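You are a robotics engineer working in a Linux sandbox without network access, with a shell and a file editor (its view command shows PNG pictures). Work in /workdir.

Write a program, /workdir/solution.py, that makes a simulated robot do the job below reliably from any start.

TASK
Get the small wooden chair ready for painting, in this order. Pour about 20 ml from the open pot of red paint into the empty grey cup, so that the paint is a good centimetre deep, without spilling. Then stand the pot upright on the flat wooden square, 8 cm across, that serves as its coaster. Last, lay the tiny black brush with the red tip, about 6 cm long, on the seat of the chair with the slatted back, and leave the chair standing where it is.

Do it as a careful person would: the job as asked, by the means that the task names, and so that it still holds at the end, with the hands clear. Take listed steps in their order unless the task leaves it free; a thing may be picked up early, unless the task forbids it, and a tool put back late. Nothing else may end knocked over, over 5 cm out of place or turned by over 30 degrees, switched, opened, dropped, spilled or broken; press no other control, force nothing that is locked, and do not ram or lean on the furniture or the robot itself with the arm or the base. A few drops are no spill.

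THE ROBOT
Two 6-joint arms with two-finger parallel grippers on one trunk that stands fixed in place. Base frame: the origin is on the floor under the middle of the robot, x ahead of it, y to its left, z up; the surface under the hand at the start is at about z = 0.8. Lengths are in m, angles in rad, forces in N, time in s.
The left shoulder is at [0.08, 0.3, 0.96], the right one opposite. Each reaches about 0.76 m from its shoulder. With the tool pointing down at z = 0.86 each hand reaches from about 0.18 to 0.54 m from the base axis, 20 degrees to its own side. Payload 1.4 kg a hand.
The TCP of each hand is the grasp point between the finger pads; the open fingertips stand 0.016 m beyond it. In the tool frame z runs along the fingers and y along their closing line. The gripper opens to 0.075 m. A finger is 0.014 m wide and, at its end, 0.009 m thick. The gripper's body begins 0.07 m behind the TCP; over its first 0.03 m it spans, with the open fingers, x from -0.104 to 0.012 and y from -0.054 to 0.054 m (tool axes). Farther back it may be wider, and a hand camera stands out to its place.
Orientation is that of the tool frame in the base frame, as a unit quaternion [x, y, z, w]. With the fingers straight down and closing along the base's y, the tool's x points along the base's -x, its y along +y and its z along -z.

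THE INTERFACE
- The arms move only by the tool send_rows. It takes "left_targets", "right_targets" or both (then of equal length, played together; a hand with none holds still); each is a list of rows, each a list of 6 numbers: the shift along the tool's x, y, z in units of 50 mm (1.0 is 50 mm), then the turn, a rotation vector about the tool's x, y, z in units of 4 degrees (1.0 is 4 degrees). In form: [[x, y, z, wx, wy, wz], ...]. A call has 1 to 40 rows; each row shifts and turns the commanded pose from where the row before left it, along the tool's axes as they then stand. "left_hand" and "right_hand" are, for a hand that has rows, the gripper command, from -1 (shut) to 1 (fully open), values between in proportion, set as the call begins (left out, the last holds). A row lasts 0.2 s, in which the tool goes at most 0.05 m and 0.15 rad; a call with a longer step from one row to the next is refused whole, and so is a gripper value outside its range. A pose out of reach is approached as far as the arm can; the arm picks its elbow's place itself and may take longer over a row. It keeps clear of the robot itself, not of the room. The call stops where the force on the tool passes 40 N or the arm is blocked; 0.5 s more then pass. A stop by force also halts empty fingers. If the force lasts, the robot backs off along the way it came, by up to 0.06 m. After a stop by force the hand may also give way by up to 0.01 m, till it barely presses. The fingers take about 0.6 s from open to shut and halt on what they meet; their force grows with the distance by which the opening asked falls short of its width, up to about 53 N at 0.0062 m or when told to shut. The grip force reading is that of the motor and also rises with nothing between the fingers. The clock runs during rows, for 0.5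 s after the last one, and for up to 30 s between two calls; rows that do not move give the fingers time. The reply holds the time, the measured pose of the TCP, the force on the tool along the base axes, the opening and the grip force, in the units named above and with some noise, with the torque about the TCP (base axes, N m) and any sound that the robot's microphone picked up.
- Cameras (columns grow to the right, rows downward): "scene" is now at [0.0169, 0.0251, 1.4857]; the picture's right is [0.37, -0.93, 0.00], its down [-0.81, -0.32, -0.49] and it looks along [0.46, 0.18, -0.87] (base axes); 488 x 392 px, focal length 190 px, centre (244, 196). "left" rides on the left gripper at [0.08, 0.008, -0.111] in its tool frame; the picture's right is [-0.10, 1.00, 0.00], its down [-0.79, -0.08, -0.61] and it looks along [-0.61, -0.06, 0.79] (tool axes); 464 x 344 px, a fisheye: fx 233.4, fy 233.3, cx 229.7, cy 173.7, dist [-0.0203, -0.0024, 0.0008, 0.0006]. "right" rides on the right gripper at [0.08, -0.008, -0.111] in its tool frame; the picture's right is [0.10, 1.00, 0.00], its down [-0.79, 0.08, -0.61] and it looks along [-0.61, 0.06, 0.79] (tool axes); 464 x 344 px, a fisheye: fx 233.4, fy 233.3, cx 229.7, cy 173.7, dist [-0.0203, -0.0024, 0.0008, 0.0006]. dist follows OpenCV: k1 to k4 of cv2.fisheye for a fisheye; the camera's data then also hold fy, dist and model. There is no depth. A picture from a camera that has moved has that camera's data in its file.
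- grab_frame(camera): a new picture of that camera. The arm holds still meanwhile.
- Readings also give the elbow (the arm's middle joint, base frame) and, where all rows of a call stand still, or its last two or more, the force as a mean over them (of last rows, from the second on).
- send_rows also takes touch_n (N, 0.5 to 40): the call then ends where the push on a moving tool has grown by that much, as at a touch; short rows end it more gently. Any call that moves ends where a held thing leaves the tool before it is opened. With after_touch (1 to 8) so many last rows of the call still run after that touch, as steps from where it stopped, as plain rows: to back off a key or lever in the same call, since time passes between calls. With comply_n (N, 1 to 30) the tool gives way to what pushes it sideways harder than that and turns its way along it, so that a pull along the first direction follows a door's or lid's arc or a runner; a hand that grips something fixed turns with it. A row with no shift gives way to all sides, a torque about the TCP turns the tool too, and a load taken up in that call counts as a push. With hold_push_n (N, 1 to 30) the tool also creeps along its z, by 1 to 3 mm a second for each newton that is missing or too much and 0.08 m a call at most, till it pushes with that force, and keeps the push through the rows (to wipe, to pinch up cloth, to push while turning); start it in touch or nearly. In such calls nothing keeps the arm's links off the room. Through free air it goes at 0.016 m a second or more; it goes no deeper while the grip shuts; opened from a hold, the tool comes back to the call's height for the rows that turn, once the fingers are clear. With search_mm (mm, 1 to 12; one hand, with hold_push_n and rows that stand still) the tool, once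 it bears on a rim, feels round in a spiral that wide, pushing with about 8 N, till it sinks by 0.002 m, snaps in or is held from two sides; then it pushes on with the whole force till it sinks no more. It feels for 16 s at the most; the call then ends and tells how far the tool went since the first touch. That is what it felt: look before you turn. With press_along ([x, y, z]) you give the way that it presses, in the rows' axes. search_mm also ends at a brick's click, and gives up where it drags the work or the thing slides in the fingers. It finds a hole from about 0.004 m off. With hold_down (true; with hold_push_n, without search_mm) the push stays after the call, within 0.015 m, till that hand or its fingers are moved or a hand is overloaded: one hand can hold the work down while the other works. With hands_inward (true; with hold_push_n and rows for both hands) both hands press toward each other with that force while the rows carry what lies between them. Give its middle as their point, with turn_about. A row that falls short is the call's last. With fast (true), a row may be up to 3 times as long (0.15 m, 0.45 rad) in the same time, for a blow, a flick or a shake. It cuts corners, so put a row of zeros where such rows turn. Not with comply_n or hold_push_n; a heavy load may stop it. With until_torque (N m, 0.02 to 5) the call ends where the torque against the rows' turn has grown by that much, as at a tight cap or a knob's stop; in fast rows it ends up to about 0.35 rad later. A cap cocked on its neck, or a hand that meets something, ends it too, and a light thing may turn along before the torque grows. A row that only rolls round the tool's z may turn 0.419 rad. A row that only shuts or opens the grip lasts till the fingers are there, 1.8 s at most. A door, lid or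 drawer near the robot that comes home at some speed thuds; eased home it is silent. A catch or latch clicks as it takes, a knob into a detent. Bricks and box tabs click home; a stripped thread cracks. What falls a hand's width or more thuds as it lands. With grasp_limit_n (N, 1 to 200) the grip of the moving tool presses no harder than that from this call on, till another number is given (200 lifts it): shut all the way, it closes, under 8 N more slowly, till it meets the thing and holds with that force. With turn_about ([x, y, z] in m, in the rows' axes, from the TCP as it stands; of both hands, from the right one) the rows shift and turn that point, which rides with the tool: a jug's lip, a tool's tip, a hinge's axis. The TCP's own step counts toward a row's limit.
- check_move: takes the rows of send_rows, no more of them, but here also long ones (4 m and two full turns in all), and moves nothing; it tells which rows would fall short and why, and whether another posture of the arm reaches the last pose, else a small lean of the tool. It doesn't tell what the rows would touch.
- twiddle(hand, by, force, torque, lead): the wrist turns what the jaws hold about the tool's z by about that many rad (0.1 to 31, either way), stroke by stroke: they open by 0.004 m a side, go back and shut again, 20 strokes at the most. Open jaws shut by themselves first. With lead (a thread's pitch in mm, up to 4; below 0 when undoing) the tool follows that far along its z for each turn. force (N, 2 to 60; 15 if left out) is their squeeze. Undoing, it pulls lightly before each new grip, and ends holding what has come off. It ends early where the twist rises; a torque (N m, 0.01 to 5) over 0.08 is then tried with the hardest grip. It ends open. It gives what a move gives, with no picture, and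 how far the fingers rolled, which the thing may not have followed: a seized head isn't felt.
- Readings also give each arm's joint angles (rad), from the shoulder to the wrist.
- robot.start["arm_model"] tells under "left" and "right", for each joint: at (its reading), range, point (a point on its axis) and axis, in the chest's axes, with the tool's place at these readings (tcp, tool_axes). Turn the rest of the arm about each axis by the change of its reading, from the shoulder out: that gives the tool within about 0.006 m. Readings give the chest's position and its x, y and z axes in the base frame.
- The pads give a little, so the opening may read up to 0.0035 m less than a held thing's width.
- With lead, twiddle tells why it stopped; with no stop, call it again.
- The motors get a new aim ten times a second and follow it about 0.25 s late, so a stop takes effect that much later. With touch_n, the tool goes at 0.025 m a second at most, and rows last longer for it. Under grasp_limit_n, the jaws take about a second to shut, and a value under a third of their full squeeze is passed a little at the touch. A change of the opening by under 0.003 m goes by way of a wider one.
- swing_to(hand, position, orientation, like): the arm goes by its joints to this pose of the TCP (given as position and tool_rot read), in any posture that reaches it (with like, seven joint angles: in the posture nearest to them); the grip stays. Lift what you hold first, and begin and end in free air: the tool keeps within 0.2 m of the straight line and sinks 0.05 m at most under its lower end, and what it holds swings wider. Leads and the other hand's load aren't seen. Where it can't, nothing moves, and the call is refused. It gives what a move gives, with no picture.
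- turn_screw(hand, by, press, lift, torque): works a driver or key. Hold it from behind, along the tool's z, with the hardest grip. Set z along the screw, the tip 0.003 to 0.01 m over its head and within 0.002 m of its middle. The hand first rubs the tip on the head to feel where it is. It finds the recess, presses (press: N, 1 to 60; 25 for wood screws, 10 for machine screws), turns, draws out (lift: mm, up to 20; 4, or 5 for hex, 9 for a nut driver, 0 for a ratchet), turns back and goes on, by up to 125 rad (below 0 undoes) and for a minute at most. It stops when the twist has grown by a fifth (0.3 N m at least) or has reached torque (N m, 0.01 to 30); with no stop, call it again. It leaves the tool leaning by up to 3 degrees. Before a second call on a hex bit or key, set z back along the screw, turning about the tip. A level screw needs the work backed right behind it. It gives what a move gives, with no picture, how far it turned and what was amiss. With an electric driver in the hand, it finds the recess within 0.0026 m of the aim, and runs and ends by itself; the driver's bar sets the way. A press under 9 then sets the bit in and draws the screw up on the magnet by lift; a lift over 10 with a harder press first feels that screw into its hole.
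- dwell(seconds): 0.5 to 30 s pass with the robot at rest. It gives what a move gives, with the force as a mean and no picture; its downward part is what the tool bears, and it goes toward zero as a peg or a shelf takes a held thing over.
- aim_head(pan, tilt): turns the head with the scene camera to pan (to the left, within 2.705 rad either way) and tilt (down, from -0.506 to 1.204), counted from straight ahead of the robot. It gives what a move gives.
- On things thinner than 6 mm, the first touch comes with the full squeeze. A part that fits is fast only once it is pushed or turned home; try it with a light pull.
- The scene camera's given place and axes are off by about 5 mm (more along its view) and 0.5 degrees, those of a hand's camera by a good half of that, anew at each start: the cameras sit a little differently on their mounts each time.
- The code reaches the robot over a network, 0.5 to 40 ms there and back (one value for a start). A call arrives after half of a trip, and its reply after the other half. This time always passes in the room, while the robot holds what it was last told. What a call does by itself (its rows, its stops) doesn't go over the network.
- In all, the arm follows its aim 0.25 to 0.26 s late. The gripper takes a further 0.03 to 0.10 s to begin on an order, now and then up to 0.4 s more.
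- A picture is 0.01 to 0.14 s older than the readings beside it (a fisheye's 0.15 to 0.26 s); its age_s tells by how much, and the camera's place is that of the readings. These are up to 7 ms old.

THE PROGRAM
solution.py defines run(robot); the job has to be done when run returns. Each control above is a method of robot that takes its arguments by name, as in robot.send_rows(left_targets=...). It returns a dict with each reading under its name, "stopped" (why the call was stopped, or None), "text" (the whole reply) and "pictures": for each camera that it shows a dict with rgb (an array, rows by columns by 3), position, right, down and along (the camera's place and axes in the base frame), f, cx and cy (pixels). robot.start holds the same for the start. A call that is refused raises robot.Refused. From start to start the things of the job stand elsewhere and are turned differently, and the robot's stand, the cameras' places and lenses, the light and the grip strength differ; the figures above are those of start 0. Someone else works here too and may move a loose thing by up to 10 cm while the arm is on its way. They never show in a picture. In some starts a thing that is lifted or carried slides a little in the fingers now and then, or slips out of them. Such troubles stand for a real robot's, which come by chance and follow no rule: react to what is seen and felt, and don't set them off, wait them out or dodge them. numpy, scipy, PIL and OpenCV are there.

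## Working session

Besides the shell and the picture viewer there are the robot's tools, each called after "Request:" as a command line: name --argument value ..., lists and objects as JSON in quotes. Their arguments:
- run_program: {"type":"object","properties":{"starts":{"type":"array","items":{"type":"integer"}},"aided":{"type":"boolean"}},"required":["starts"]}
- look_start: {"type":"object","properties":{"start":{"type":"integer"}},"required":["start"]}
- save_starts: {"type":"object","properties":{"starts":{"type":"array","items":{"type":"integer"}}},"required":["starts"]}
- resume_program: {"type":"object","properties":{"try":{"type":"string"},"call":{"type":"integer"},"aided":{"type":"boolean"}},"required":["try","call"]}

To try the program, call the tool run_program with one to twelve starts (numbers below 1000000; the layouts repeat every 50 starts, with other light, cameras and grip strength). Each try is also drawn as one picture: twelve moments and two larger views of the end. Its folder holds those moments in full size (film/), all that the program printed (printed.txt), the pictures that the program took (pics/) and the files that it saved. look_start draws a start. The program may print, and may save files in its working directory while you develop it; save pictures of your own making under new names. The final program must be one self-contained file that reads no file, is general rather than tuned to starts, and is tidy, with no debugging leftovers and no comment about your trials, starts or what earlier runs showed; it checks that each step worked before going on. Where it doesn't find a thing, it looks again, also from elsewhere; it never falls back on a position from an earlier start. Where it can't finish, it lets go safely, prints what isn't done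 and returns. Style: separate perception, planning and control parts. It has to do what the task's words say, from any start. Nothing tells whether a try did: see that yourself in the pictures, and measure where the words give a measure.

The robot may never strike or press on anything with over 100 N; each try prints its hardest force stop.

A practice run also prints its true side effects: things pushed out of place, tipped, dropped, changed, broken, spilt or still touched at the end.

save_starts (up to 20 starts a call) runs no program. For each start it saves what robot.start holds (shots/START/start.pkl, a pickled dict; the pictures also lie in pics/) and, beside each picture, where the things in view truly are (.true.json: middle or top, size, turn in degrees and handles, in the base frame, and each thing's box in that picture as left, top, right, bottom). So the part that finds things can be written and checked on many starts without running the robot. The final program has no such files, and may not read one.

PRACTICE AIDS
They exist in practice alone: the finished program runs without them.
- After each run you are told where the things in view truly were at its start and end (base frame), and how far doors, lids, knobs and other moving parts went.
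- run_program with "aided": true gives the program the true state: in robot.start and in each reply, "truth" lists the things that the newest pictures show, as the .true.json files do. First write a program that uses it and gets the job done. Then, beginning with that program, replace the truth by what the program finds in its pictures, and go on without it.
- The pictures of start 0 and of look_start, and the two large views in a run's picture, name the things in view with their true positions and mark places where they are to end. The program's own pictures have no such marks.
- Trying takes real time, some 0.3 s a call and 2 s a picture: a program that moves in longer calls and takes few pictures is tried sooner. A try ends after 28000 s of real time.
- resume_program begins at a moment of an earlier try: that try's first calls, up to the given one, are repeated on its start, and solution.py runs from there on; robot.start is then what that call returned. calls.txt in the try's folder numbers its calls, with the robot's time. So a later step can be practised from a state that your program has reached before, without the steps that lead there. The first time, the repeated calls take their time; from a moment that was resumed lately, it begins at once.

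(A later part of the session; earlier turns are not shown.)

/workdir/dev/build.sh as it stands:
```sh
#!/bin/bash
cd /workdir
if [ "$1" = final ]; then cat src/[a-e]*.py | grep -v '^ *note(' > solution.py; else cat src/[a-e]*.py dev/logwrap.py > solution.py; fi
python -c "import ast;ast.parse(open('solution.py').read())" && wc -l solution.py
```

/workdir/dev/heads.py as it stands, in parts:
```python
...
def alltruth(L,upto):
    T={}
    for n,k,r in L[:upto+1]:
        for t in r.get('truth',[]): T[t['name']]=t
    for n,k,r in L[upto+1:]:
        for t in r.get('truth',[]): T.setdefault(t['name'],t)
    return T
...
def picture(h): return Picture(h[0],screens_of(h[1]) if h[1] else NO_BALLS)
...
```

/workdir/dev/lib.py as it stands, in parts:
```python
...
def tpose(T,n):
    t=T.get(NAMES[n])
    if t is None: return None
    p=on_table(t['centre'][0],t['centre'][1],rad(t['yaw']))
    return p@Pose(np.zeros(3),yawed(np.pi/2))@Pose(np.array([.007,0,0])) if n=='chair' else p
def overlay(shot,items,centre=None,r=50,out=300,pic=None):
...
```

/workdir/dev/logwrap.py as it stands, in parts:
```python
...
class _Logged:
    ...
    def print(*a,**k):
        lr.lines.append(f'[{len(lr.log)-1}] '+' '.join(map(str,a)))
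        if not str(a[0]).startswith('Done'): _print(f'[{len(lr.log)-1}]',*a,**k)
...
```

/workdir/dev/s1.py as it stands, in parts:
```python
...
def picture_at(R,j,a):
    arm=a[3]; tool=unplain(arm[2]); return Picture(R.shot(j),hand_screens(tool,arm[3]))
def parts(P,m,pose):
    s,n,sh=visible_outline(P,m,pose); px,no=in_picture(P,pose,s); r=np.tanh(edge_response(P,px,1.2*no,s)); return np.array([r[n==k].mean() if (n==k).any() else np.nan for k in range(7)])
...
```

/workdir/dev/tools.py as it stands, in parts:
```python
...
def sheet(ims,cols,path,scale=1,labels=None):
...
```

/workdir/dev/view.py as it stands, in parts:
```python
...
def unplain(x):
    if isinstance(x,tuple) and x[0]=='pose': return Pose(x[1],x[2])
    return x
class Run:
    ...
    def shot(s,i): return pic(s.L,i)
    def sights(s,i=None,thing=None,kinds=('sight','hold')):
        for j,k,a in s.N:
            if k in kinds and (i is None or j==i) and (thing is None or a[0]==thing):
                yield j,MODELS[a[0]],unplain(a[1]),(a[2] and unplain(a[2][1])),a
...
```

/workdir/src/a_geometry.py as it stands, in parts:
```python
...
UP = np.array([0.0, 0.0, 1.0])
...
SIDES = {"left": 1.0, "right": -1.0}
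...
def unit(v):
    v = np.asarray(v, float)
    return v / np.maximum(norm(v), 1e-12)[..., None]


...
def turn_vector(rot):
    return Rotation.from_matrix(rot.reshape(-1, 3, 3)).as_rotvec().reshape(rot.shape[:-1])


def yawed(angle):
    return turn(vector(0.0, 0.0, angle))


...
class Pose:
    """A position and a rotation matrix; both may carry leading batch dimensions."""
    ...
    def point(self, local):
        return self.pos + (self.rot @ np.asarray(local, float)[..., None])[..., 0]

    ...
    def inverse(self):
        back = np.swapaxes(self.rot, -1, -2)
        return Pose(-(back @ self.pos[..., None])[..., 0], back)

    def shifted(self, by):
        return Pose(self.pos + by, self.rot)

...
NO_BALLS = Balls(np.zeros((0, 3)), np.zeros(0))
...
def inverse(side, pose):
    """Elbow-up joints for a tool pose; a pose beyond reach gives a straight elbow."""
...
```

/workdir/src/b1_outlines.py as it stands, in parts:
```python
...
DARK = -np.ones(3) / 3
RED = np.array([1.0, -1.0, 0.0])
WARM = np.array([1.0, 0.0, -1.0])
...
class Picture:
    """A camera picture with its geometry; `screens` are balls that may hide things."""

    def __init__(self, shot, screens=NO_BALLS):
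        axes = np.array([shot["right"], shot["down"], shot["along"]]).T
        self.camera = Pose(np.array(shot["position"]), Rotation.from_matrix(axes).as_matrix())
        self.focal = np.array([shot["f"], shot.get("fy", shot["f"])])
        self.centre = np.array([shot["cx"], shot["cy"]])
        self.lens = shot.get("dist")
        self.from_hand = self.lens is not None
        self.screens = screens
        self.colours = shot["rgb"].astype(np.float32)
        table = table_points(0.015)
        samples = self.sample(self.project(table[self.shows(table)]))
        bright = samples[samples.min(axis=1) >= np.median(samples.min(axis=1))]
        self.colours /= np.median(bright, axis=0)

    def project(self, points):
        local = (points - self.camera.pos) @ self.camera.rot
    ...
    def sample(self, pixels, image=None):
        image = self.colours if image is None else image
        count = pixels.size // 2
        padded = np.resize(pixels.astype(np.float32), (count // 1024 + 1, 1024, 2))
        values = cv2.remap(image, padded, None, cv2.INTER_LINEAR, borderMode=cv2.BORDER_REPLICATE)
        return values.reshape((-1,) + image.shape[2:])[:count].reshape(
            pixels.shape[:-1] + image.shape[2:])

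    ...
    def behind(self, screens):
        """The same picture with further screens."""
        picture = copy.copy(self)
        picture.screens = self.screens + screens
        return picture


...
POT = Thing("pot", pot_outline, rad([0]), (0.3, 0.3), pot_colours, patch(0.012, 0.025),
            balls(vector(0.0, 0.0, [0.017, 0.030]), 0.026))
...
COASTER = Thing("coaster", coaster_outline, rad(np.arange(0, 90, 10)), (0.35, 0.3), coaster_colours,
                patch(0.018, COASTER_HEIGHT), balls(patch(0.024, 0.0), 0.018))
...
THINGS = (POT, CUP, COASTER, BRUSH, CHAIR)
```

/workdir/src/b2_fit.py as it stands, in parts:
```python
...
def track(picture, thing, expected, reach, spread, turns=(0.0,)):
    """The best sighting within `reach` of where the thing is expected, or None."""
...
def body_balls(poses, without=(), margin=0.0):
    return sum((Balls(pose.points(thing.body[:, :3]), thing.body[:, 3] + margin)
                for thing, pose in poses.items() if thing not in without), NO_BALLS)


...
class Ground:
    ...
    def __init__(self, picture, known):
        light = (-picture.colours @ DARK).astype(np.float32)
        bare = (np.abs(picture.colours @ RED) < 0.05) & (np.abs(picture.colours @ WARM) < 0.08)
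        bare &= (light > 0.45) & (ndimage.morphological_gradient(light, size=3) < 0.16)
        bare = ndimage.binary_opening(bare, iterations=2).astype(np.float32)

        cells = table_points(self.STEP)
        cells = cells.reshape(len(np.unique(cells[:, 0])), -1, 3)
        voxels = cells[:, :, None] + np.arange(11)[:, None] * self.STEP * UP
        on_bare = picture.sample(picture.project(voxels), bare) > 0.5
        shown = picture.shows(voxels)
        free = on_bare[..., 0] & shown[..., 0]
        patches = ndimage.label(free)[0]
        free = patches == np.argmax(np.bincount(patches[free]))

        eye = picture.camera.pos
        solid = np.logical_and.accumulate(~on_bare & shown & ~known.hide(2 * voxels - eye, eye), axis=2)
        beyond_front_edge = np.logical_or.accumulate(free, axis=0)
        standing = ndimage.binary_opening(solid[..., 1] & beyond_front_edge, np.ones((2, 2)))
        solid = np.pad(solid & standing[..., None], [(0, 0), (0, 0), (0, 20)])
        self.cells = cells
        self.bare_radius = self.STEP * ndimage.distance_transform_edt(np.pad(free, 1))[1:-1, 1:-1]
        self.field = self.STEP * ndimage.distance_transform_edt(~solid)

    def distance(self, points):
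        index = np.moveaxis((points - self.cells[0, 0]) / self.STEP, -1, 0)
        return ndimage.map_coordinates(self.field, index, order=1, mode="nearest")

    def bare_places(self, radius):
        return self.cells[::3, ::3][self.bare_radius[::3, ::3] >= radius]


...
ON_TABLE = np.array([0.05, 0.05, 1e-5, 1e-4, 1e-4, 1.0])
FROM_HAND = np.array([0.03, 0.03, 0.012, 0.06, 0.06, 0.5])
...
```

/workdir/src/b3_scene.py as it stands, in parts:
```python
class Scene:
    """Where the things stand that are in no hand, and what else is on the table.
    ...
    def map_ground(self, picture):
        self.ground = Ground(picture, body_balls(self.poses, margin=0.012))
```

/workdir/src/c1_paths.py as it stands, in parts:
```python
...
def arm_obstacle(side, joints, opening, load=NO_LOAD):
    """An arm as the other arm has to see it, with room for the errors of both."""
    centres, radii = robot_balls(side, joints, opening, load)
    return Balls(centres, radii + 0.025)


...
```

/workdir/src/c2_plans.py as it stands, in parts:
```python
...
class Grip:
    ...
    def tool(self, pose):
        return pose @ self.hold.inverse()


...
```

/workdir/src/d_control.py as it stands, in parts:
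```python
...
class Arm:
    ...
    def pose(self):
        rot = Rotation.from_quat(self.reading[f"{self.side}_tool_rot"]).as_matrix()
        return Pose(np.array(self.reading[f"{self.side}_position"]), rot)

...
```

View /workdir/pics/a.png

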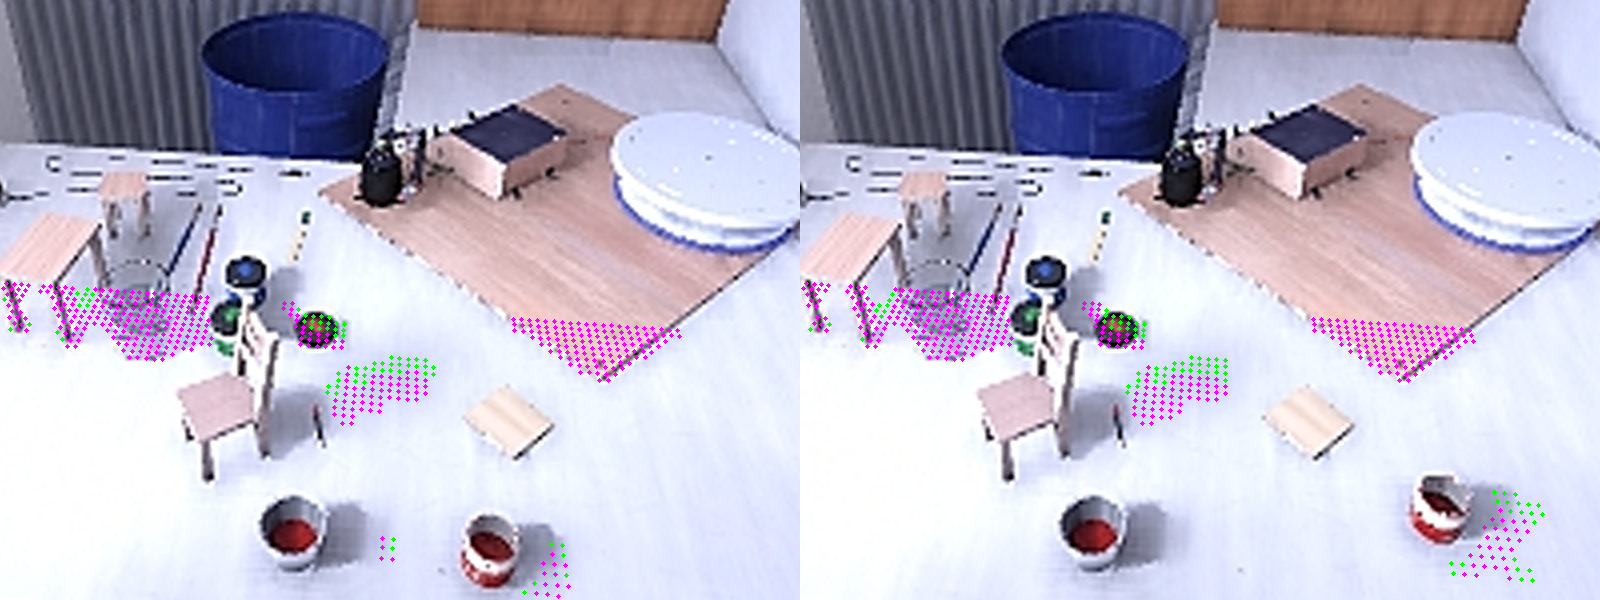

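```bash
cd /workdir && cat dev/heads.py | head -50; cat > dev/g1.py <<'E'
# false clutter on head pictures
from dev.heads import *
import glob
from multiprocessing import Pool
def jobs():
    J=[]
    for d in sorted(glob.glob('runs/0[01]*')):
        if os.path.exists(d+'/notes.pkl') and int(d[5:8])>=7: J.append(d[5:])
    return J
def one(name):
    R=Run(name); L=R.L; out=[]
    js=[j for j,(n,k,r) in enumerate(L) if n=='grab_frame' and k['camera']=='scene'][:1]
    for j in js:
        rd=next(r for n,k,r in L[j::-1] if 'left_position' in r); sc=NO_BALLS
        for s in SIDES:
            t=Pose(np.array(rd[f'{s}_position']),Rotation.from_quat(rd[f'{s}_tool_rot']).as_matrix()); sc=sc+arm_obstacle(s,inverse(s,t),.075)
        P=Picture(pic(L,j),sc); S=Scene(); T=alltruth(L,j)
        if not T: continue
        for m in THINGS:
            tp=tpose(T,m.name)
            if tp is None: continue
            s=track(P,m,tp,.024,ON_TABLE); S.poses[m]=s.pose if s else tp
        S.map_ground(P); G=S.ground; hh=(G.field==0).sum(2)
        false=(hh>0)&(G.cells[...,0]<.6)&(G.cells[...,1]>-.36)&(G.cells[...,0]>.33)
        c=P.sample(P.project(G.cells[false])) if false.any() else np.zeros((1,3))
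        miss=[f"{n[:7]}..{n[-10:]}:{1000*G.distance(np.array([*t['centre'][:2],.8+min(.09,.8*t['size'][2])])[None])[0]:.0f}" for n,t in T.items() if n in('rinsing glass','pot of green paint','model table') and t['centre'][0]<.79]
        im=cv2.resize(pic(L,j)['rgb'],None,fx=2,fy=2,interpolation=cv2.INTER_CUBIC)
        for p,h in zip(G.cells[hh>0],hh[hh>0]):
            u=(P.project(p)+.5)*2; cv2.circle(im,(int(u[0]),int(u[1])),0,(0,255,0) if h<5 else (255,0,255),-1)
        u=(P.project(np.array([.58,.06,.8]))*2).astype(int)
        out.append((name,false.sum(),np.percentile(c@WARM,[10,90]),np.percentile(c@RED,[10,90]),np.percentile(-c@DARK,[10,90]),len(G.bare_places(.045)),miss,im[u[1]-130:u[1]+130,u[0]-220:u[0]+220]))
    return out
if __name__=='__main__':
    with Pool(2) as p: O=sum(p.map(one,jobs(),1),[])
    seen=set(); tiles=[]; lab=[]
    for o in O:
        s=o[0].split('start')[1]
        if s in seen: continue
        seen.add(s); print(s,*o[1:6],*[m.split(':')[1] for m in o[6]]); tiles.append((o[1],o[7],s))
    tiles.sort(key=lambda t:-t[0]); sheet([t[1] for t in tiles[:9]],3,'pics/a.png',labels=[t[2] for t in tiles[:9]])
E
export OMP_NUM_THREADS=1 OPENBLAS_NUM_THREADS=1; time python -m dev.g1
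```

```text
from dev.view import *
import os
def screens_of(rd):
    b=NO_BALLS
    for s in SIDES:
        p=Pose(np.array(rd[f'{s}_position']),Rotation.from_quat(rd[f'{s}_tool_rot']).as_matrix()); b=b+arm_obstacle(s,inverse(s,p),.075)
    return b
def alltruth(L,upto):
    T={}
    for n,k,r in L[:upto+1]:
        for t in r.get('truth',[]): T[t['name']]=t
    for n,k,r in L[upto+1:]:
        for t in r.get('truth',[]): T.setdefault(t['name'],t)
    return T
def slim(rd): return {k:v for k,v in rd.items() if k.endswith(('position','tool_rot'))}
def build():
    H=pickle.load(open('dev/heads.pkl','rb')) if os.path.exists('dev/heads.pkl') else {}
    if not H:
        from dev.data import D
        for s in D: H[f'D{s}']=(D[s]['scene'],None,D[s]['truth'])
        for s in range(20): st=load(s); H[f'S{s}']=(st['pictures']['scene'],slim(st),truth(s))
    for s in sorted(map(int,os.listdir('shots'))):
        if f'S{s}' not in H: st=load(s); H[f'S{s}']=(st['pictures']['scene'],slim(st),truth(s))
    for d in sorted(glob.glob('runs/*/notes.txt')):
        name=d.split('/')[1]
        if name in H: continue
        L=logpics(name)
        if 'truth' not in L[0][2]: continue
        
        if not frames(L,'scene',1): continue
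        i,sh=frames(L,'scene',1)[0]; H[name]=(sh,None,alltruth(L,i))
    pickle.dump(H,open('dev/heads.pkl','wb')); return H
def picture(h): return Picture(h[0],screens_of(h[1]) if h[1] else NO_BALLS)
if __name__=='__main__': print(len(build()))
1 17 [-0.099 -0.072] [-0.001  0.005] [0.586 0.943] 87 0 25 5
10 2 [-0.035 -0.031] [-0.001 -0.   ] [0.897 0.929] 89 0 0 5
2 2 [-0.015 -0.015] [0.003 0.005] [0.694 0.758] 143 0 0 47
3 0 [0. 0.] [0. 0.] [0. 0.] 139 30 0 12
4 50 [-0.101 -0.077] [-0.005  0.003] [0.691 0.941] 109 35 40 12
5 0 [0. 0.] [0. 0.] [0. 0.] 111 0 0 0
6 0 [0. 0.] [0. 0.] [0. 0.] 96 6 0 117
7 0 [0. 0.] [0. 0.] [0. 0.] 136 0 1 0
8 0 [0. 0.] [0. 0.] [0. 0.] 118 9 0 0
9 115 [-0.     0.002] [-0.052 -0.047] [1.017 1.02 ] 67 0 0 0
11 0 [0. 0.] [0. 0.] [0. 0.] 111 27 0 5
12 0 [0. 0.] [0. 0.] [0. 0.] 101 20 0 49
13 0 [0. 0.] [0. 0.] [0. 0.] 111 0 0 0
16 4 [-0.013 -0.005] [0.003 0.011] [0.488 0.804] 113 14 0 5
18 0 [0. 0.] [0. 0.] [0. 0.] 126 10 0 5
19 7 [-0.016  0.011] [-0.044  0.017] [0.834 0.967] 125 18 0 12
14 0 [0. 0.] [0. 0.] [0. 0.] 128 0 61 5
17 0 [0. 0.] [0. 0.] [0. 0.] 97 0 0 5
15 0 [0. 0.] [0. 0.] [0. 0.] 151 0 1 40
0 12 [-0.006  0.008] [-0.002  0.012] [0.613 0.99 ] 141 0 0 46
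real	0m49.174s
user	1m26.589s
sys	0m5.674s
```

View /workdir/pics/a.png

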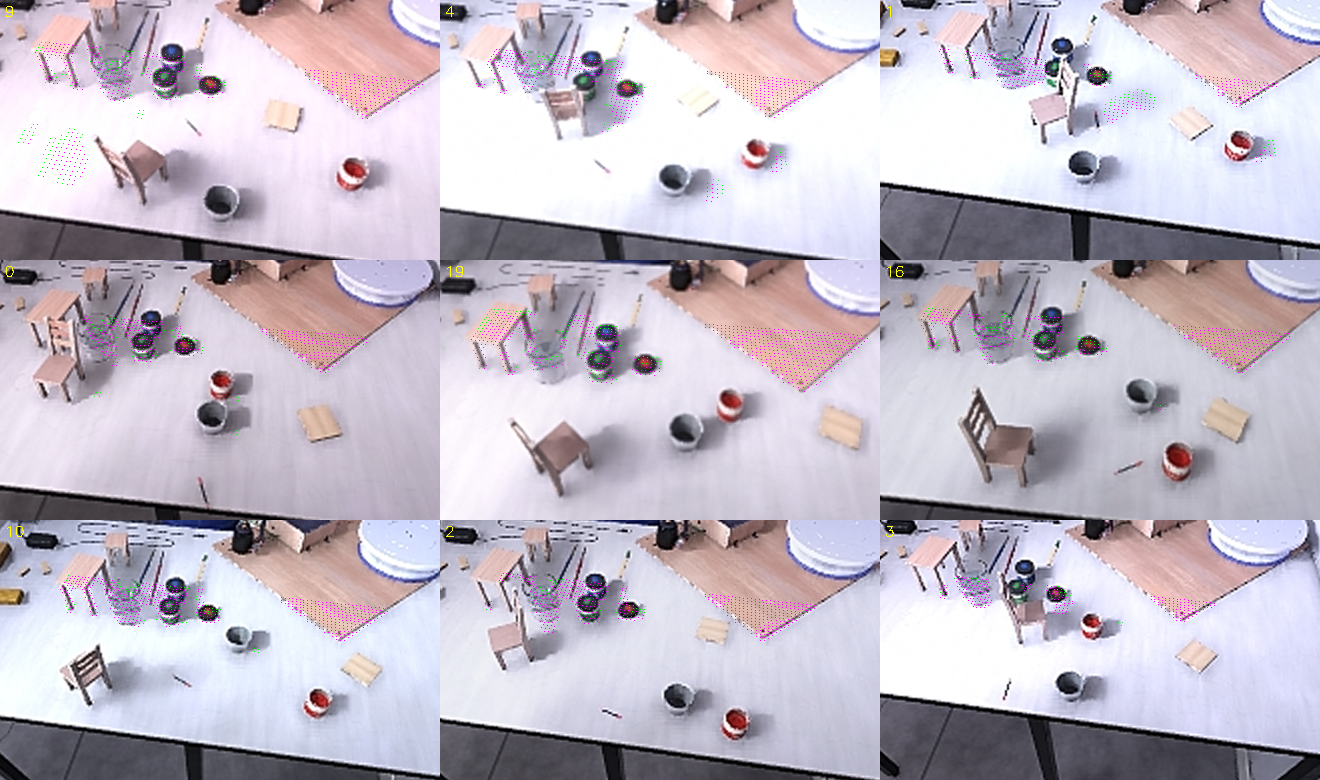

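```bash
cd /workdir && cat > dev/y.py <<'E'
from dev.ed import *
sub('b1_outlines.py','''        self.colours /= np.median(bright, axis=0)
''','''        self.colours /= np.median(bright, axis=0)
        self.glare = np.mean(samples.max(axis=1) > 250)
''')
sub('b1_outlines.py','''    """A camera picture with its geometry; `screens` are balls that may hide things."""''','''    """A camera picture with its geometry; `screens` are balls that may hide things.
    `glare` is the share of the table that is overexposed, which falsifies its colour."""''')
sub('b2_fit.py','''        bare = (np.abs(picture.colours @ RED) < 0.05) & (np.abs(picture.colours @ WARM) < 0.08)
''','''        tint = np.maximum(np.abs(picture.colours @ RED) / 0.05, np.abs(picture.colours @ WARM) / 0.08)
        bare = tint < np.interp(picture.glare, [0.0, 0.25], [1.0, 1.6])
''')
E
python -m dev.y; export OMP_NUM_THREADS=1 OPENBLAS_NUM_THREADS=1; python -m dev.g1; python -m dev.x 2>&1 | tail -6; dev/build.sh
```

```text
1 0 [0. 0.] [0. 0.] [0. 0.] 135 0 25 5
10 2 [-0.035 -0.031] [-0.001 -0.   ] [0.897 0.929] 90 0 0 5
2 2 [-0.015 -0.015] [0.003 0.005] [0.694 0.758] 143 0 0 47
3 0 [0. 0.] [0. 0.] [0. 0.] 139 30 0 12
4 0 [0. 0.] [0. 0.] [0. 0.] 137 35 40 15
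5 0 [0. 0.] [0. 0.] [0. 0.] 127 30 0 0
6 0 [0. 0.] [0. 0.] [0. 0.] 112 11 0 5
7 0 [0. 0.] [0. 0.] [0. 0.] 136 0 1 0
8 0 [0. 0.] [0. 0.] [0. 0.] 118 9 0 0
9 0 [0. 0.] [0. 0.] [0. 0.] 107 0 0 0
11 0 [0. 0.] [0. 0.] [0. 0.] 111 27 0 5
12 0 [0. 0.] [0. 0.] [0. 0.] 101 20 0 49
13 0 [0. 0.] [0. 0.] [0. 0.] 111 0 0 0
16 4 [-0.013 -0.005] [0.003 0.011] [0.488 0.804] 113 14 0 5
18 0 [0. 0.] [0. 0.] [0. 0.] 126 10 0 5
19 7 [-0.016  0.011] [-0.044  0.017] [0.834 0.967] 125 18 0 12
14 0 [0. 0.] [0. 0.] [0. 0.] 128 0 61 5
17 0 [0. 0.] [0. 0.] [0. 0.] 97 0 0 5
15 0 [0. 0.] [0. 0.] [0. 0.] 151 0 2 40
0 12 [-0.006  0.008] [-0.002  0.012] [0.613 0.99 ] 141 0 0 46
85 0 [ 0.47 -0.09  0.8 ] [] [(0.99, 0.0), (0.99, 0.48), (0.99, 0.96), (0.83, 0.93)] 136
85 1 [ 0.463 -0.096  0.8  ] ['cup', 'coaster', 'brush', 'chair', 'pot'] [(0.99, 0.0), (0.99, 0.48), (0.99, 0.96), (0.83, 0.93)] 136
120 0 [ 0.53 -0.24  0.8 ] [] [(0.99, 0.0), (0.99, 0.48), (0.99, 0.96), (0.83, 0.93)] 124
120 1 [ 0.52  -0.242  0.8  ] ['cup', 'coaster', 'brush', 'chair', 'pot'] [(0.99, 0.0), (0.99, 0.48), (0.99, 0.96), (0.83, 0.93)] 124
157 0 [ 0.47 -0.15  0.8 ] [] [(0.99, 0.0), (0.99, 0.48), (0.99, 0.96), (0.83, 0.93)] 131
157 1 [ 0.46  -0.158  0.8  ] ['cup', 'coaster', 'brush', 'chair', 'pot'] [(0.99, 0.0), (0.99, 0.48), (0.99, 0.96), (0.83, 0.93)] 131
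2003 solution.py
```

Request:
run_program --starts '[1,3,4,5,6,7]' --aided true

```text
start 1: the program ran to its end; ended at 416 s after 160 calls; force stops 0; side effects: none; picture: runs/020_start1/film.png
truly, at the start (base frame, m): pot of red paint middle [0.571, -0.218, 0.823], turned -3.0 degrees; paint mixing cup middle [0.466, 0.088, 0.823], turned -106.0 degrees; seat blank middle [0.636, -0.124, 0.804], turned 45.0 degrees; stubby brush middle [0.61, 0.081, 0.802], turned 15.0 degrees; small wooden chair middle [0.579, 0.17, 0.885], turned 34.0 degrees; rinsing glass middle [0.715, 0.305, 0.846], turned 180.0 degrees; lid of the green paint middle [0.72, 0.195, 0.845], turned 180.0 degrees; pot of green paint middle [0.72, 0.195, 0.823], turned 180.0 degrees; model table middle [0.76, 0.425, 0.85], turned 172.0 degrees; lid of the red paint middle [0.75, 0.1, 0.806], turned -180.0 degrees; lid of the blue paint middle [0.8, 0.195, 0.845], turned 180.0 degrees; pot of blue paint middle [0.8, 0.195, 0.823], turned 180.0 degrees
truly, at the end (base frame, m): pot of red paint middle [0.639, -0.122, 0.832], turned -36.0 degrees; paint mixing cup middle [0.466, 0.088, 0.823], turned -106.0 degrees; seat blank middle [0.636, -0.124, 0.804], turned 45.0 degrees; stubby brush middle [0.556, 0.18, 0.873], turned 2.0 degrees; small wooden chair middle [0.579, 0.17, 0.885], turned 34.0 degrees
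truly, parts that move: teach arm fore link turns from 0 (shut) to 100 (open) degrees: 0 at the start, 0 to 0 on the way, 0 at the end; teach arm upper link turns from 0 (shut) to 60 (open) degrees: -0 at the start, -0 to -0 on the way, -0 at the end; teach arm hand turns from 0 (shut) to 110 (open) degrees: 0 at the start, 0 to 0 on the way, 0 at the end; teach arm swivel turns from 0 (shut) to -45 (open) degrees: -0 at the start, -0 to -0 on the way, -0 at the end
[115] Trying again: the left arm cannot reach the brush like this.
[122] Trying again: the left arm cannot reach the brush like this.

start 3: the program ran to its end; ended at 468 s after 198 calls; force stops 0; side effects: none; picture: runs/020_start3/film.png
truly, at the start (base frame, m): pot of red paint middle [0.633, 0.085, 0.823], turned 52.0 degrees; paint mixing cup middle [0.45, 0.106, 0.823], turned 30.0 degrees; seat blank middle [0.597, -0.171, 0.804], turned -36.0 degrees; stubby brush middle [0.436, 0.247, 0.802], turned -180.0 degrees; small wooden chair middle [0.611, 0.241, 0.885], turned -160.0 degrees; lid of the green paint middle [0.72, 0.295, 0.845], turned 180.0 degrees; pot of green paint middle [0.72, 0.295, 0.823], turned 180.0 degrees; rinsing glass middle [0.715, 0.405, 0.846], turned 180.0 degrees; lid of the red paint middle [0.75, 0.2, 0.806], turned -180.0 degrees; lid of the blue paint middle [0.8, 0.295, 0.845], turned 180.0 degrees; pot of blue paint middle [0.8, 0.295, 0.823], turned 180.0 degrees; model table middle [0.76, 0.525, 0.85], turned 172.0 degrees
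truly, at the end (base frame, m): pot of red paint middle [0.597, -0.169, 0.832], turned -60.0 degrees; paint mixing cup middle [0.45, 0.106, 0.823], turned 30.0 degrees; seat blank middle [0.597, -0.171, 0.804], turned -36.0 degrees; stubby brush middle [0.609, 0.21, 0.873], turned -141.0 degrees; small wooden chair middle [0.611, 0.241, 0.885], turned -160.0 degrees
truly, parts that move: teach arm fore link turns from 0 (shut) to 100 (open) degrees: 0 at the start, 0 to 0 on the way, 0 at the end; teach arm hand turns from 0 (shut) to 110 (open) degrees: 0 at the start, 0 to 0 on the way, 0 at the end; teach arm upper link turns from 0 (shut) to 60 (open) degrees: -0 at the start, -0 to -0 on the way, -0 at the end
[23] Trying again: the left arm stopped: stopped in row 10 (left hand): the held thing left the tool; the commanded pose is now the measured one.

start 4: the program ran to its end; ended at 422 s after 178 calls; force stops 0; side effects: none; picture: runs/020_start4/film.png
truly, at the start (base frame, m): pot of red paint middle [0.533, -0.147, 0.823], turned -164.0 degrees; paint mixing cup middle [0.443, 0.012, 0.823], turned 1.0 degrees; seat blank middle [0.687, -0.023, 0.804], turned -39.0 degrees; stubby brush middle [0.475, 0.167, 0.802], turned -126.0 degrees; small wooden chair middle [0.565, 0.254, 0.885], turned -73.0 degrees; rinsing glass middle [0.665, 0.355, 0.846], turned 180.0 degrees; lid of the green paint middle [0.67, 0.245, 0.845], turned 180.0 degrees; pot of green paint middle [0.67, 0.245, 0.823], turned 180.0 degrees; lid of the red paint middle [0.7, 0.15, 0.806], turned -180.0 degrees; model table middle [0.71, 0.475, 0.85], turned 172.0 degrees; lid of the blue paint middle [0.75, 0.245, 0.845], turned 180.0 degrees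; pot of blue paint middle [0.75, 0.245, 0.823], turned 180.0 degrees
truly, at the end (base frame, m): pot of red paint middle [0.674, -0.008, 0.832], turned 148.0 degrees; paint mixing cup middle [0.443, 0.012, 0.823], turned 1.0 degrees; seat blank middle [0.687, -0.023, 0.804], turned -39.0 degrees; stubby brush middle [0.578, 0.27, 0.873], turned 126.0 degrees; small wooden chair middle [0.565, 0.253, 0.885], turned -72.0 degrees
truly, parts that move: teach arm fore link turns from 0 (shut) to 100 (open) degrees: 0 at the start, 0 to 0 on the way, 0 at the end; teach arm hand turns from 0 (shut) to 110 (open) degrees: 0 at the start, 0 to 0 on the way, 0 at the end; teach arm upper link turns from 0 (shut) to 60 (open) degrees: -0 at the start, -0 to -0 on the way, -0 at the end; teach arm swivel turns from 0 (shut) to -45 (open) degrees: -0 at the start, -0 to -0 on the way, -0 at the end

start 5: the program ran to its end; ended at 362 s after 154 calls; force stops 0; side effects: none; picture: runs/020_start5/film.png
truly, at the start (base frame, m): pot of red paint middle [0.546, -0.139, 0.823], turned -136.0 degrees; paint mixing cup middle [0.454, 0.065, 0.823], turned 1.0 degrees; seat blank middle [0.676, -0.161, 0.804], turned 63.0 degrees; stubby brush middle [0.36, -0.06, 0.802], turned -105.0 degrees; small wooden chair middle [0.406, 0.192, 0.885], turned 107.0 degrees; rinsing glass middle [0.665, 0.255, 0.846], turned 180.0 degrees; lid of the green paint middle [0.67, 0.145, 0.845], turned 180.0 degrees; pot of green paint middle [0.67, 0.145, 0.823], turned 180.0 degrees; model table middle [0.71, 0.375, 0.85], turned 172.0 degrees
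truly, at the end (base frame, m): pot of red paint middle [0.682, -0.162, 0.832], turned 9.0 degrees; paint mixing cup middle [0.454, 0.065, 0.823], turned 1.0 degrees; seat blank middle [0.676, -0.161, 0.804], turned 63.0 degrees; stubby brush middle [0.388, 0.188, 0.873], turned -52.0 degrees; small wooden chair middle [0.404, 0.193, 0.885], turned 109.0 degrees
truly, parts that move: teach arm fore link turns from 0 (shut) to 100 (open) degrees: 0 at the start, 0 to 0 on the way, 0 at the end; teach arm upper link turns from 0 (shut) to 60 (open) degrees: -0 at the start, -0 to -0 on the way, -0 at the end; teach arm hand turns from 0 (shut) to 110 (open) degrees: 0 at the start, 0 to 0 on the way, 0 at the end; teach arm swivel turns from 0 (shut) to -45 (open) degrees: -0 at the start, -0 to -0 on the way, -0 at the end

start 6: the program ran to its end; ended at 550 s after 184 calls; force stops 0; side effects: none; picture: runs/020_start6/film.png
truly, at the start (base frame, m): pot of red paint middle [0.435, 0.036, 0.823], turned -107.0 degrees; paint mixing cup middle [0.565, 0.128, 0.823], turned -64.0 degrees; seat blank middle [0.604, -0.043, 0.804], turned 67.0 degrees; stubby brush middle [0.358, 0.095, 0.802], turned -134.0 degrees; small wooden chair middle [0.438, 0.276, 0.885], turned 160.0 degrees; rinsing glass middle [0.665, 0.355, 0.846], turned 180.0 degrees; lid of the green paint middle [0.67, 0.245, 0.845], turned 180.0 degrees; pot of green paint middle [0.67, 0.245, 0.823], turned 180.0 degrees; lid of the red paint middle [0.7, 0.15, 0.806], turned -180.0 degrees; model table middle [0.71, 0.475, 0.85], turned 172.0 degrees; lid of the blue paint middle [0.75, 0.245, 0.845], turned 180.0 degrees
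truly, at the end (base frame, m): pot of red paint middle [0.607, -0.041, 0.832], turned -22.0 degrees; paint mixing cup middle [0.565, 0.128, 0.823], turned -64.0 degrees; seat blank middle [0.604, -0.043, 0.804], turned 67.0 degrees; stubby brush middle [0.428, 0.258, 0.873], turned 134.0 degrees; small wooden chair middle [0.435, 0.274, 0.885], turned 161.0 degrees
truly, parts that move: teach arm fore link turns from 0 (shut) to 100 (open) degrees: 0 at the start, 0 to 0 on the way, 0 at the end; teach arm hand turns from 0 (shut) to 110 (open) degrees: 0 at the start, 0 to 0 on the way, 0 at the end; teach arm upper link turns from 0 (shut) to 60 (open) degrees: -0 at the start, -0 to -0 on the way, -0 at the end; teach arm swivel turns from 0 (shut) to -45 (open) degrees: -0 at the start, -0 to -0 on the way, -0 at the end

start 7: the program ran to its end; ended at 437 s after 189 calls; force stops 0; side effects: none; picture: runs/020_start7/film.png
truly, at the start (base frame, m): pot of red paint middle [0.601, -0.025, 0.823], turned -24.0 degrees; paint mixing cup middle [0.592, 0.065, 0.823], turned -178.0 degrees; seat blank middle [0.593, -0.138, 0.804], turned -169.0 degrees; stubby brush middle [0.505, 0.098, 0.802], turned -160.0 degrees; small wooden chair middle [0.531, 0.431, 0.885], turned -28.0 degrees; lid of the green paint middle [0.72, 0.295, 0.845], turned 180.0 degrees; pot of green paint middle [0.72, 0.295, 0.823], turned 180.0 degrees; rinsing glass middle [0.715, 0.405, 0.846], turned 180.0 degrees; lid of the red paint middle [0.75, 0.2, 0.806], turned -180.0 degrees; lid of the blue paint middle [0.8, 0.295, 0.845], turned 180.0 degrees; pot of blue paint middle [0.8, 0.295, 0.823], turned 180.0 degrees; model table middle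 [0.76, 0.525, 0.85], turned 172.0 degrees
truly, at the end (base frame, m): pot of red paint middle [0.594, -0.138, 0.832], turned -127.0 degrees; paint mixing cup middle [0.592, 0.065, 0.823], turned -178.0 degrees; seat blank middle [0.593, -0.138, 0.804], turned -169.0 degrees; stubby brush middle [0.536, 0.448, 0.873], turned 178.0 degrees; small wooden chair middle [0.531, 0.431, 0.885], turned -28.0 degrees
truly, parts that move: teach arm fore link turns from 0 (shut) to 100 (open) degrees: 0 at the start, 0 to 0 on the way, 0 at the end; teach arm hand turns from 0 (shut) to 110 (open) degrees: 0 at the start, 0 to 0 on the way, 0 at the end; teach arm upper link turns from 0 (shut) to 60 (open) degrees: -0 at the start, -0 to -0 on the way, -0 at the end; teach arm swivel turns from 0 (shut) to -45 (open) degrees: -0 at the start, -0 to -0 on the way, -0 at the end
```

```bash
cd /workdir && python -m dev.sum 020
```

```text
== 020_start1 [10] pot right p5 l0 | [39] depth 52.2 13. 13.4 | [54] depth 59.6 19.9 19.8 | [58] pot right p4 l-0 stop [0.44,-0.06,0.8] | [73] touch [-0.2,0.5,0.5] | [81] pot right p36 l0 | [104] touch [3.5,1.,1.8] | [109] on coaster [1.3,3.9,9.6] 1.8 | [112] brush left p41 l7 | [115] Trying again: the left arm cannot reach the brush like this. | [119] brush left p40 l0 | [122] Trying again: the left arm cannot reach the brush like this. | [126] brush left p41 l7 | [153] touch [4.,-1.4,3.5] | [158] on seat [3.1,5.1,68.5] -120.7 | cpu 76
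== 020_start3 [10] pot left p44 l0 stop [0.44,-0.03,0.8] | [23] Trying again: the left arm stopped: stopped in row 10 (left hand): the held thing left the tool; the commanded pose is now the measured one. | [27] pot left p36 l0 stop [0.44,-0.03,0.8] | [49] touch [1.8,-1.9,18.9] | [57] pot right p5 l0 | [91] depth 52.1 12.5 12.2 | [106] depth 60.1 21.3 22.9 | [110] pot right p5 l-0 stop [0.44,-0.15,0.8] | [122] touch [0.5,0.5,3.2] | [130] pot right p36 l0 | [154] touch [3.4,1.1,-0.5] | [159] on coaster [1.9,2.4,7.1] 1.7 | [162] brush left p40 l0 | [165] sight chair NONE w24.0 | [191] touch [2.8,-0.1,0.4] | [196] on seat [18.5,1.9,65.] -72.7 | cpu 80
== 020_start4 [10] pot right p5 l0 | [45] depth 52.5 13.6 14.7 | [60] depth 59.3 20.1 20.8 | [77] pot right p5 l0 stop [0.38,-0.09,0.8] | [89] touch [2.4,1.1,4.3] | [103] pot left p50 l0 | [126] touch [3.2,-2.4,5.4] | [131] on coaster [0.5,-0.1,9.1] 3.5 | [135] brush left p40 l0 | [169] touch [0.6,-0.4,-0.4] | [174] on seat [10.3,9.6,65.8] 107.4 | cpu 71
== 020_start5 [10] pot right p5 l0 | [42] depth 52.8 14.1 15.4 | [57] depth 58.8 21. 24.2 | [61] pot right p5 l-0 stop [0.47,-0.09,0.8] | [74] touch [0.1,-0.3,3.3] | [82] pot right p44 l0 | [109] touch [5.3,-0.4,2.4] | [114] on coaster [4.,4.8,10.6] 0.9 | [117] brush left p10 l0 | [138] sight cup NONE w3.4 | [147] touch [-1.1,0.2,4.3] | [152] on seat [11.8,-0.1,73.7] 110.7 | cpu 58
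== 020_start6 [41] pot left p5 l0 | [73] depth 52.7 13.6 14.2 | [88] depth 59.8 21.8 24.9 | [93] pot left p5 l0 stop [0.44,0.12,0.8] | [111] touch [0.3,-0.5,-2.3] | [119] pot right p44 l0 | [122] sight chair NONE w74.8 | [144] touch [2.5,1.5,0.7] | [149] on coaster [2.7,-2.9,11.1] 0.6 | [152] brush left p0 l0 | [177] touch [-0.9,0.1,6.3] | [182] on seat [14.1,-4.,71.6] -117.1 | cpu 184
== 020_start7 [10] pot right p44 l0 stop [0.44,0.,0.8] | [37] touch [2.6,1.7,-0.4] | [45] pot left p10 l0 | [76] depth 52. 12.4 12.2 | [91] depth 60.2 20.9 21.6 | [95] pot left p10 l-0 stop [0.44,0.15,0.8] | [109] touch [0.3,0.,-1.7] | [117] pot right p36 l0 | [141] touch [1.3,0.7,1.5] | [146] on coaster [-0.3,-1.,9.7] 0.6 | [149] brush left p20 l0 | [152] sight cup NONE w23.7 | [181] touch [0.6,-0.,5.] | [186] on seat [11.,4.8,69.1] 116.4 | cpu 60
```

```bash
cd /workdir && grep -v 'hold\|tilt' runs/020_start4/notes.txt | awk -F'[][]' '$2>=58 && $2<=135' | cut -c1-150; python -m dev.full 020_start4:117,119,121,130
```

```text
[58] sight cup 0.80 vis 1.00 d[-1.5,-2.7,2.2] r[0.4,1.6,0.] w45.1
[60] sight cup 0.79 vis 1.00 d[-0.7,-1.3,1.2] r[0.2,0.8,0.] w45.1
[60] depth 59.3 20.1 20.8
[62] Done: pouring the paint.
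[64] travel 45. 85.2 85.2
[70] scene cup[437.,17.,-17.] brush[469.,171.,-126.] chair[561.,259.,19.] coaster[678.,-15.,50.]
[77] scene cup[437.,17.,-17.] brush[469.,171.,-126.] chair[561.,259.,19.] coaster[678.,-15.,51.]
[77] fetch pot right pitch 5 lean 0 stop [0.38,-0.09,0.8]
[77] travel 45. 60.7 60.7
[89] touch [2.4,1.1,4.3]
[90] eased [2.6,1.,6.1]
[93] sight pot 0.51 vis 1.00 d[-1.,0.8,-5.8] r[0.7,2.,0.] w75.0
[95] travel 45. 102.8 102.8
[103] scene cup[437.,17.,-17.] brush[469.,171.,-126.] chair[561.,259.,19.] pot[382.,-82.,60.] coaster[678.,-15.,-38.]
[103] fetch pot left pitch 50 lean 0 stop None
[104] travel 45. 67.4 67.4
[106] sight pot 0.66 vis 1.00 d[0.5,8.1,-14.8] r[0.2,3.9,0.] w75.1
[106] sight cup 0.61 vis 1.00 d[3.8,-0.6,-4.7] r[1.,1.1,-0.1] w75.1
[106] replan 0.8 0.
[106] travel 45. 23.8 23.8
[108] sight pot 0.69 vis 1.00 d[6.1,-0.1,3.7] r[0.3,1.3,-0.] w75.1
[110] sight pot 0.51 vis 1.00 d[0.5,-0.2,2.6] r[0.2,0.2,-0.] w75.1
[115] travel 45. 28.1 72.5
[117] sight coaster 0.89 vis 1.00 d[-3.5,6.3,-16.5] r[-3.9,0.3,-0.7] w44.1
[117] replan 0.5 0.
[117] travel 45. 17.8 17.8
[119] sight coaster 0.71 vis 0.82 d[0.,5.2,1.4] r[-0.,1.3,-0.6] w44.1
[121] sight coaster 0.56 vis 0.75 d[-2.1,3.6,2.4] r[0.1,1.,-0.7] w44.0
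[126] touch [3.2,-2.4,5.4]
[127] eased [3.6,-2.7,6.]
[130] sight pot 0.80 vis 1.00 d[-2.9,1.2,-7.7] r[2.3,2.6,-0.3] w74.5
[131] on coaster [0.5,-0.1,9.1] 3.5
[131] Done: standing the pot on its coaster.
[132] travel 45. 46.9 60.6
[135] scene cup[442.,17.,-17.] brush[469.,171.,-126.] chair[561.,259.,19.] coaster[678.,-15.,-38.] pot[666.,-3.,-30.]
[135] fetch brush left pitch 40 lean 0 stop None
```

View /workdir/pics/a.png

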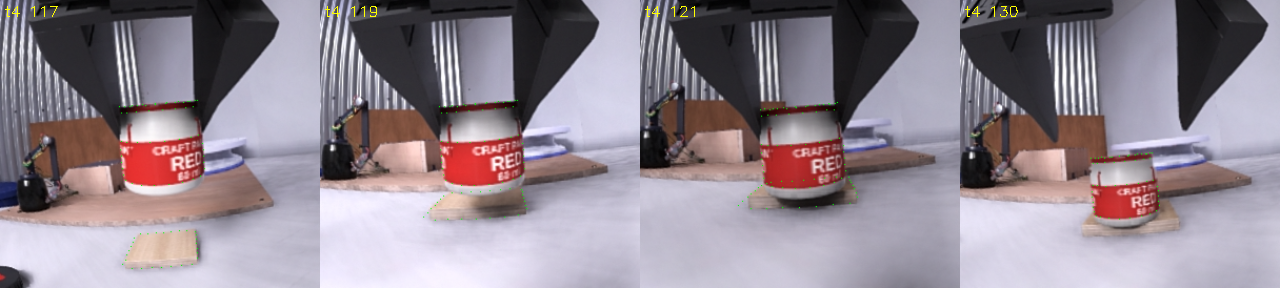

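```bash
cd /workdir && cat > dev/x.py <<'E'
from dev.s1 import *
from dev.heads import alltruth
R=Run('020_start4'); T=alltruth(R.L,130); print(T['seat blank'],T['pot of red paint'])
tiles=[]
for i in (117,119,121,130):
    for j,m,e,p,a in R.sights(i):
        P=picture_at(R,j,a); tool=unplain(a[3][2]); print(j,m.name,'tool',tool.pos,'seen',p.pos,'in tool',tool.inverse().point(p.pos),'tilt',np.degrees(turn_vector(p.rot@yawed(-p.yaw))))
        if m is POT: pot=p
        else: co=p
    P=P.behind(body_balls({POT:pot}))
    for d in(-.02,0,.02):
        e=co.shifted(d*unit(co.pos-P.camera.pos)); s=track(P,COASTER,e,.012,FROM_HAND); print('   ',d,s and (s.pose.pos,round(s.score,2),parts(P,COASTER,s.pose)[:4]))
    tiles.append(overlay(R.shot(j),[(COASTER,co),(POT,pot)],co.pos+.01*UP,70,480,pic=P)[::-1,::-1].copy())
sheet(tiles,4,'pics/a.png')
E
python -m dev.x
```

```text
{'name': 'seat blank', 'centre': [0.687, -0.023, 0.804], 'size': [0.07, 0.068, 0.009], 'yaw': -39.0, 'tilt': 0, 'foot_top_z': [0.8, 0.809]} {'name': 'pot of red paint', 'centre': [0.674, -0.008, 0.832], 'size': [0.048, 0.048, 0.047], 'yaw': 148.0, 'tilt': 0, 'foot_top_z': [0.809, 0.856]}
117 pot tool [0.596 0.028 0.923] seen [0.603 0.027 0.883] in tool [0.03  0.002 0.028] tilt [-2.175 -3.479 -0.005]
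117 coaster tool [0.596 0.028 0.923] seen [ 0.674 -0.01   0.783] in tool [0.069 0.006 0.149] tilt [-3.861  0.356 -0.06 ]
    -0.02 (array([ 0.673, -0.009,  0.784]), np.float64(0.89), array([0.939, 0.879, 0.824, 0.93 ]))
    0 (array([ 0.675, -0.011,  0.783]), np.float64(0.9), array([0.939, 0.896, 0.823, 0.93 ]))
    0.02 (array([ 0.677, -0.012,  0.781]), np.float64(0.89), array([0.938, 0.881, 0.821, 0.932]))
119 pot tool [0.634 0.016 0.857] seen [0.642 0.012 0.817] in tool [0.029 0.002 0.028] tilt [-6.252 -4.07  -0.196]
119 coaster tool [0.634 0.016 0.857] seen [ 0.674 -0.004  0.785] in tool [0.039 0.006 0.075] tilt [-3.861  1.665 -0.04 ]
    -0.02 (array([ 0.67 , -0.002,  0.786]), np.float64(0.69), array([0.721, 0.668, 0.631, 0.739]))
    0 (array([ 0.672, -0.003,  0.785]), np.float64(0.7), array([0.754, 0.684, 0.633, 0.743]))
    0.02 (array([ 0.674, -0.004,  0.785]), np.float64(0.7), array([0.755, 0.694, 0.629, 0.743]))
121 pot tool [0.653 0.011 0.846] seen [0.658 0.006 0.804] in tool [0.032 0.002 0.028] tilt [-6.329 -1.618 -0.186]
121 coaster tool [0.653 0.011 0.846] seen [ 0.672 -0.001  0.787] in tool [0.038 0.004 0.05 ] tilt [-3.78   2.677 -0.015]
    -0.02 (array([0.668, 0.002, 0.788]), np.float64(0.54), array([  nan, 0.588, 0.375, 0.718]))
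    0 (array([0.67 , 0.001, 0.788]), np.float64(0.55), array([  nan, 0.597, 0.386, 0.713]))
    0.02 (array([ 0.671, -0.001,  0.787]), np.float64(0.56), array([  nan, 0.628, 0.395, 0.712]))
130 pot tool [0.64  0.024 0.869] seen [ 0.672 -0.001  0.796] in tool [0.043 0.001 0.071] tilt [-1.441  5.269  0.13 ]
    -0.02 (array([ 0.671, -0.004,  0.787]), np.float64(0.5), array([0.11 , 0.723, 0.712, 0.818]))
    0 (array([ 0.672, -0.004,  0.786]), np.float64(0.56), array([0.189, 0.739, 0.723, 0.826]))
    0.02 (array([ 0.673, -0.005,  0.786]), np.float64(0.61), array([0.295, 0.753, 0.731, 0.829]))
```

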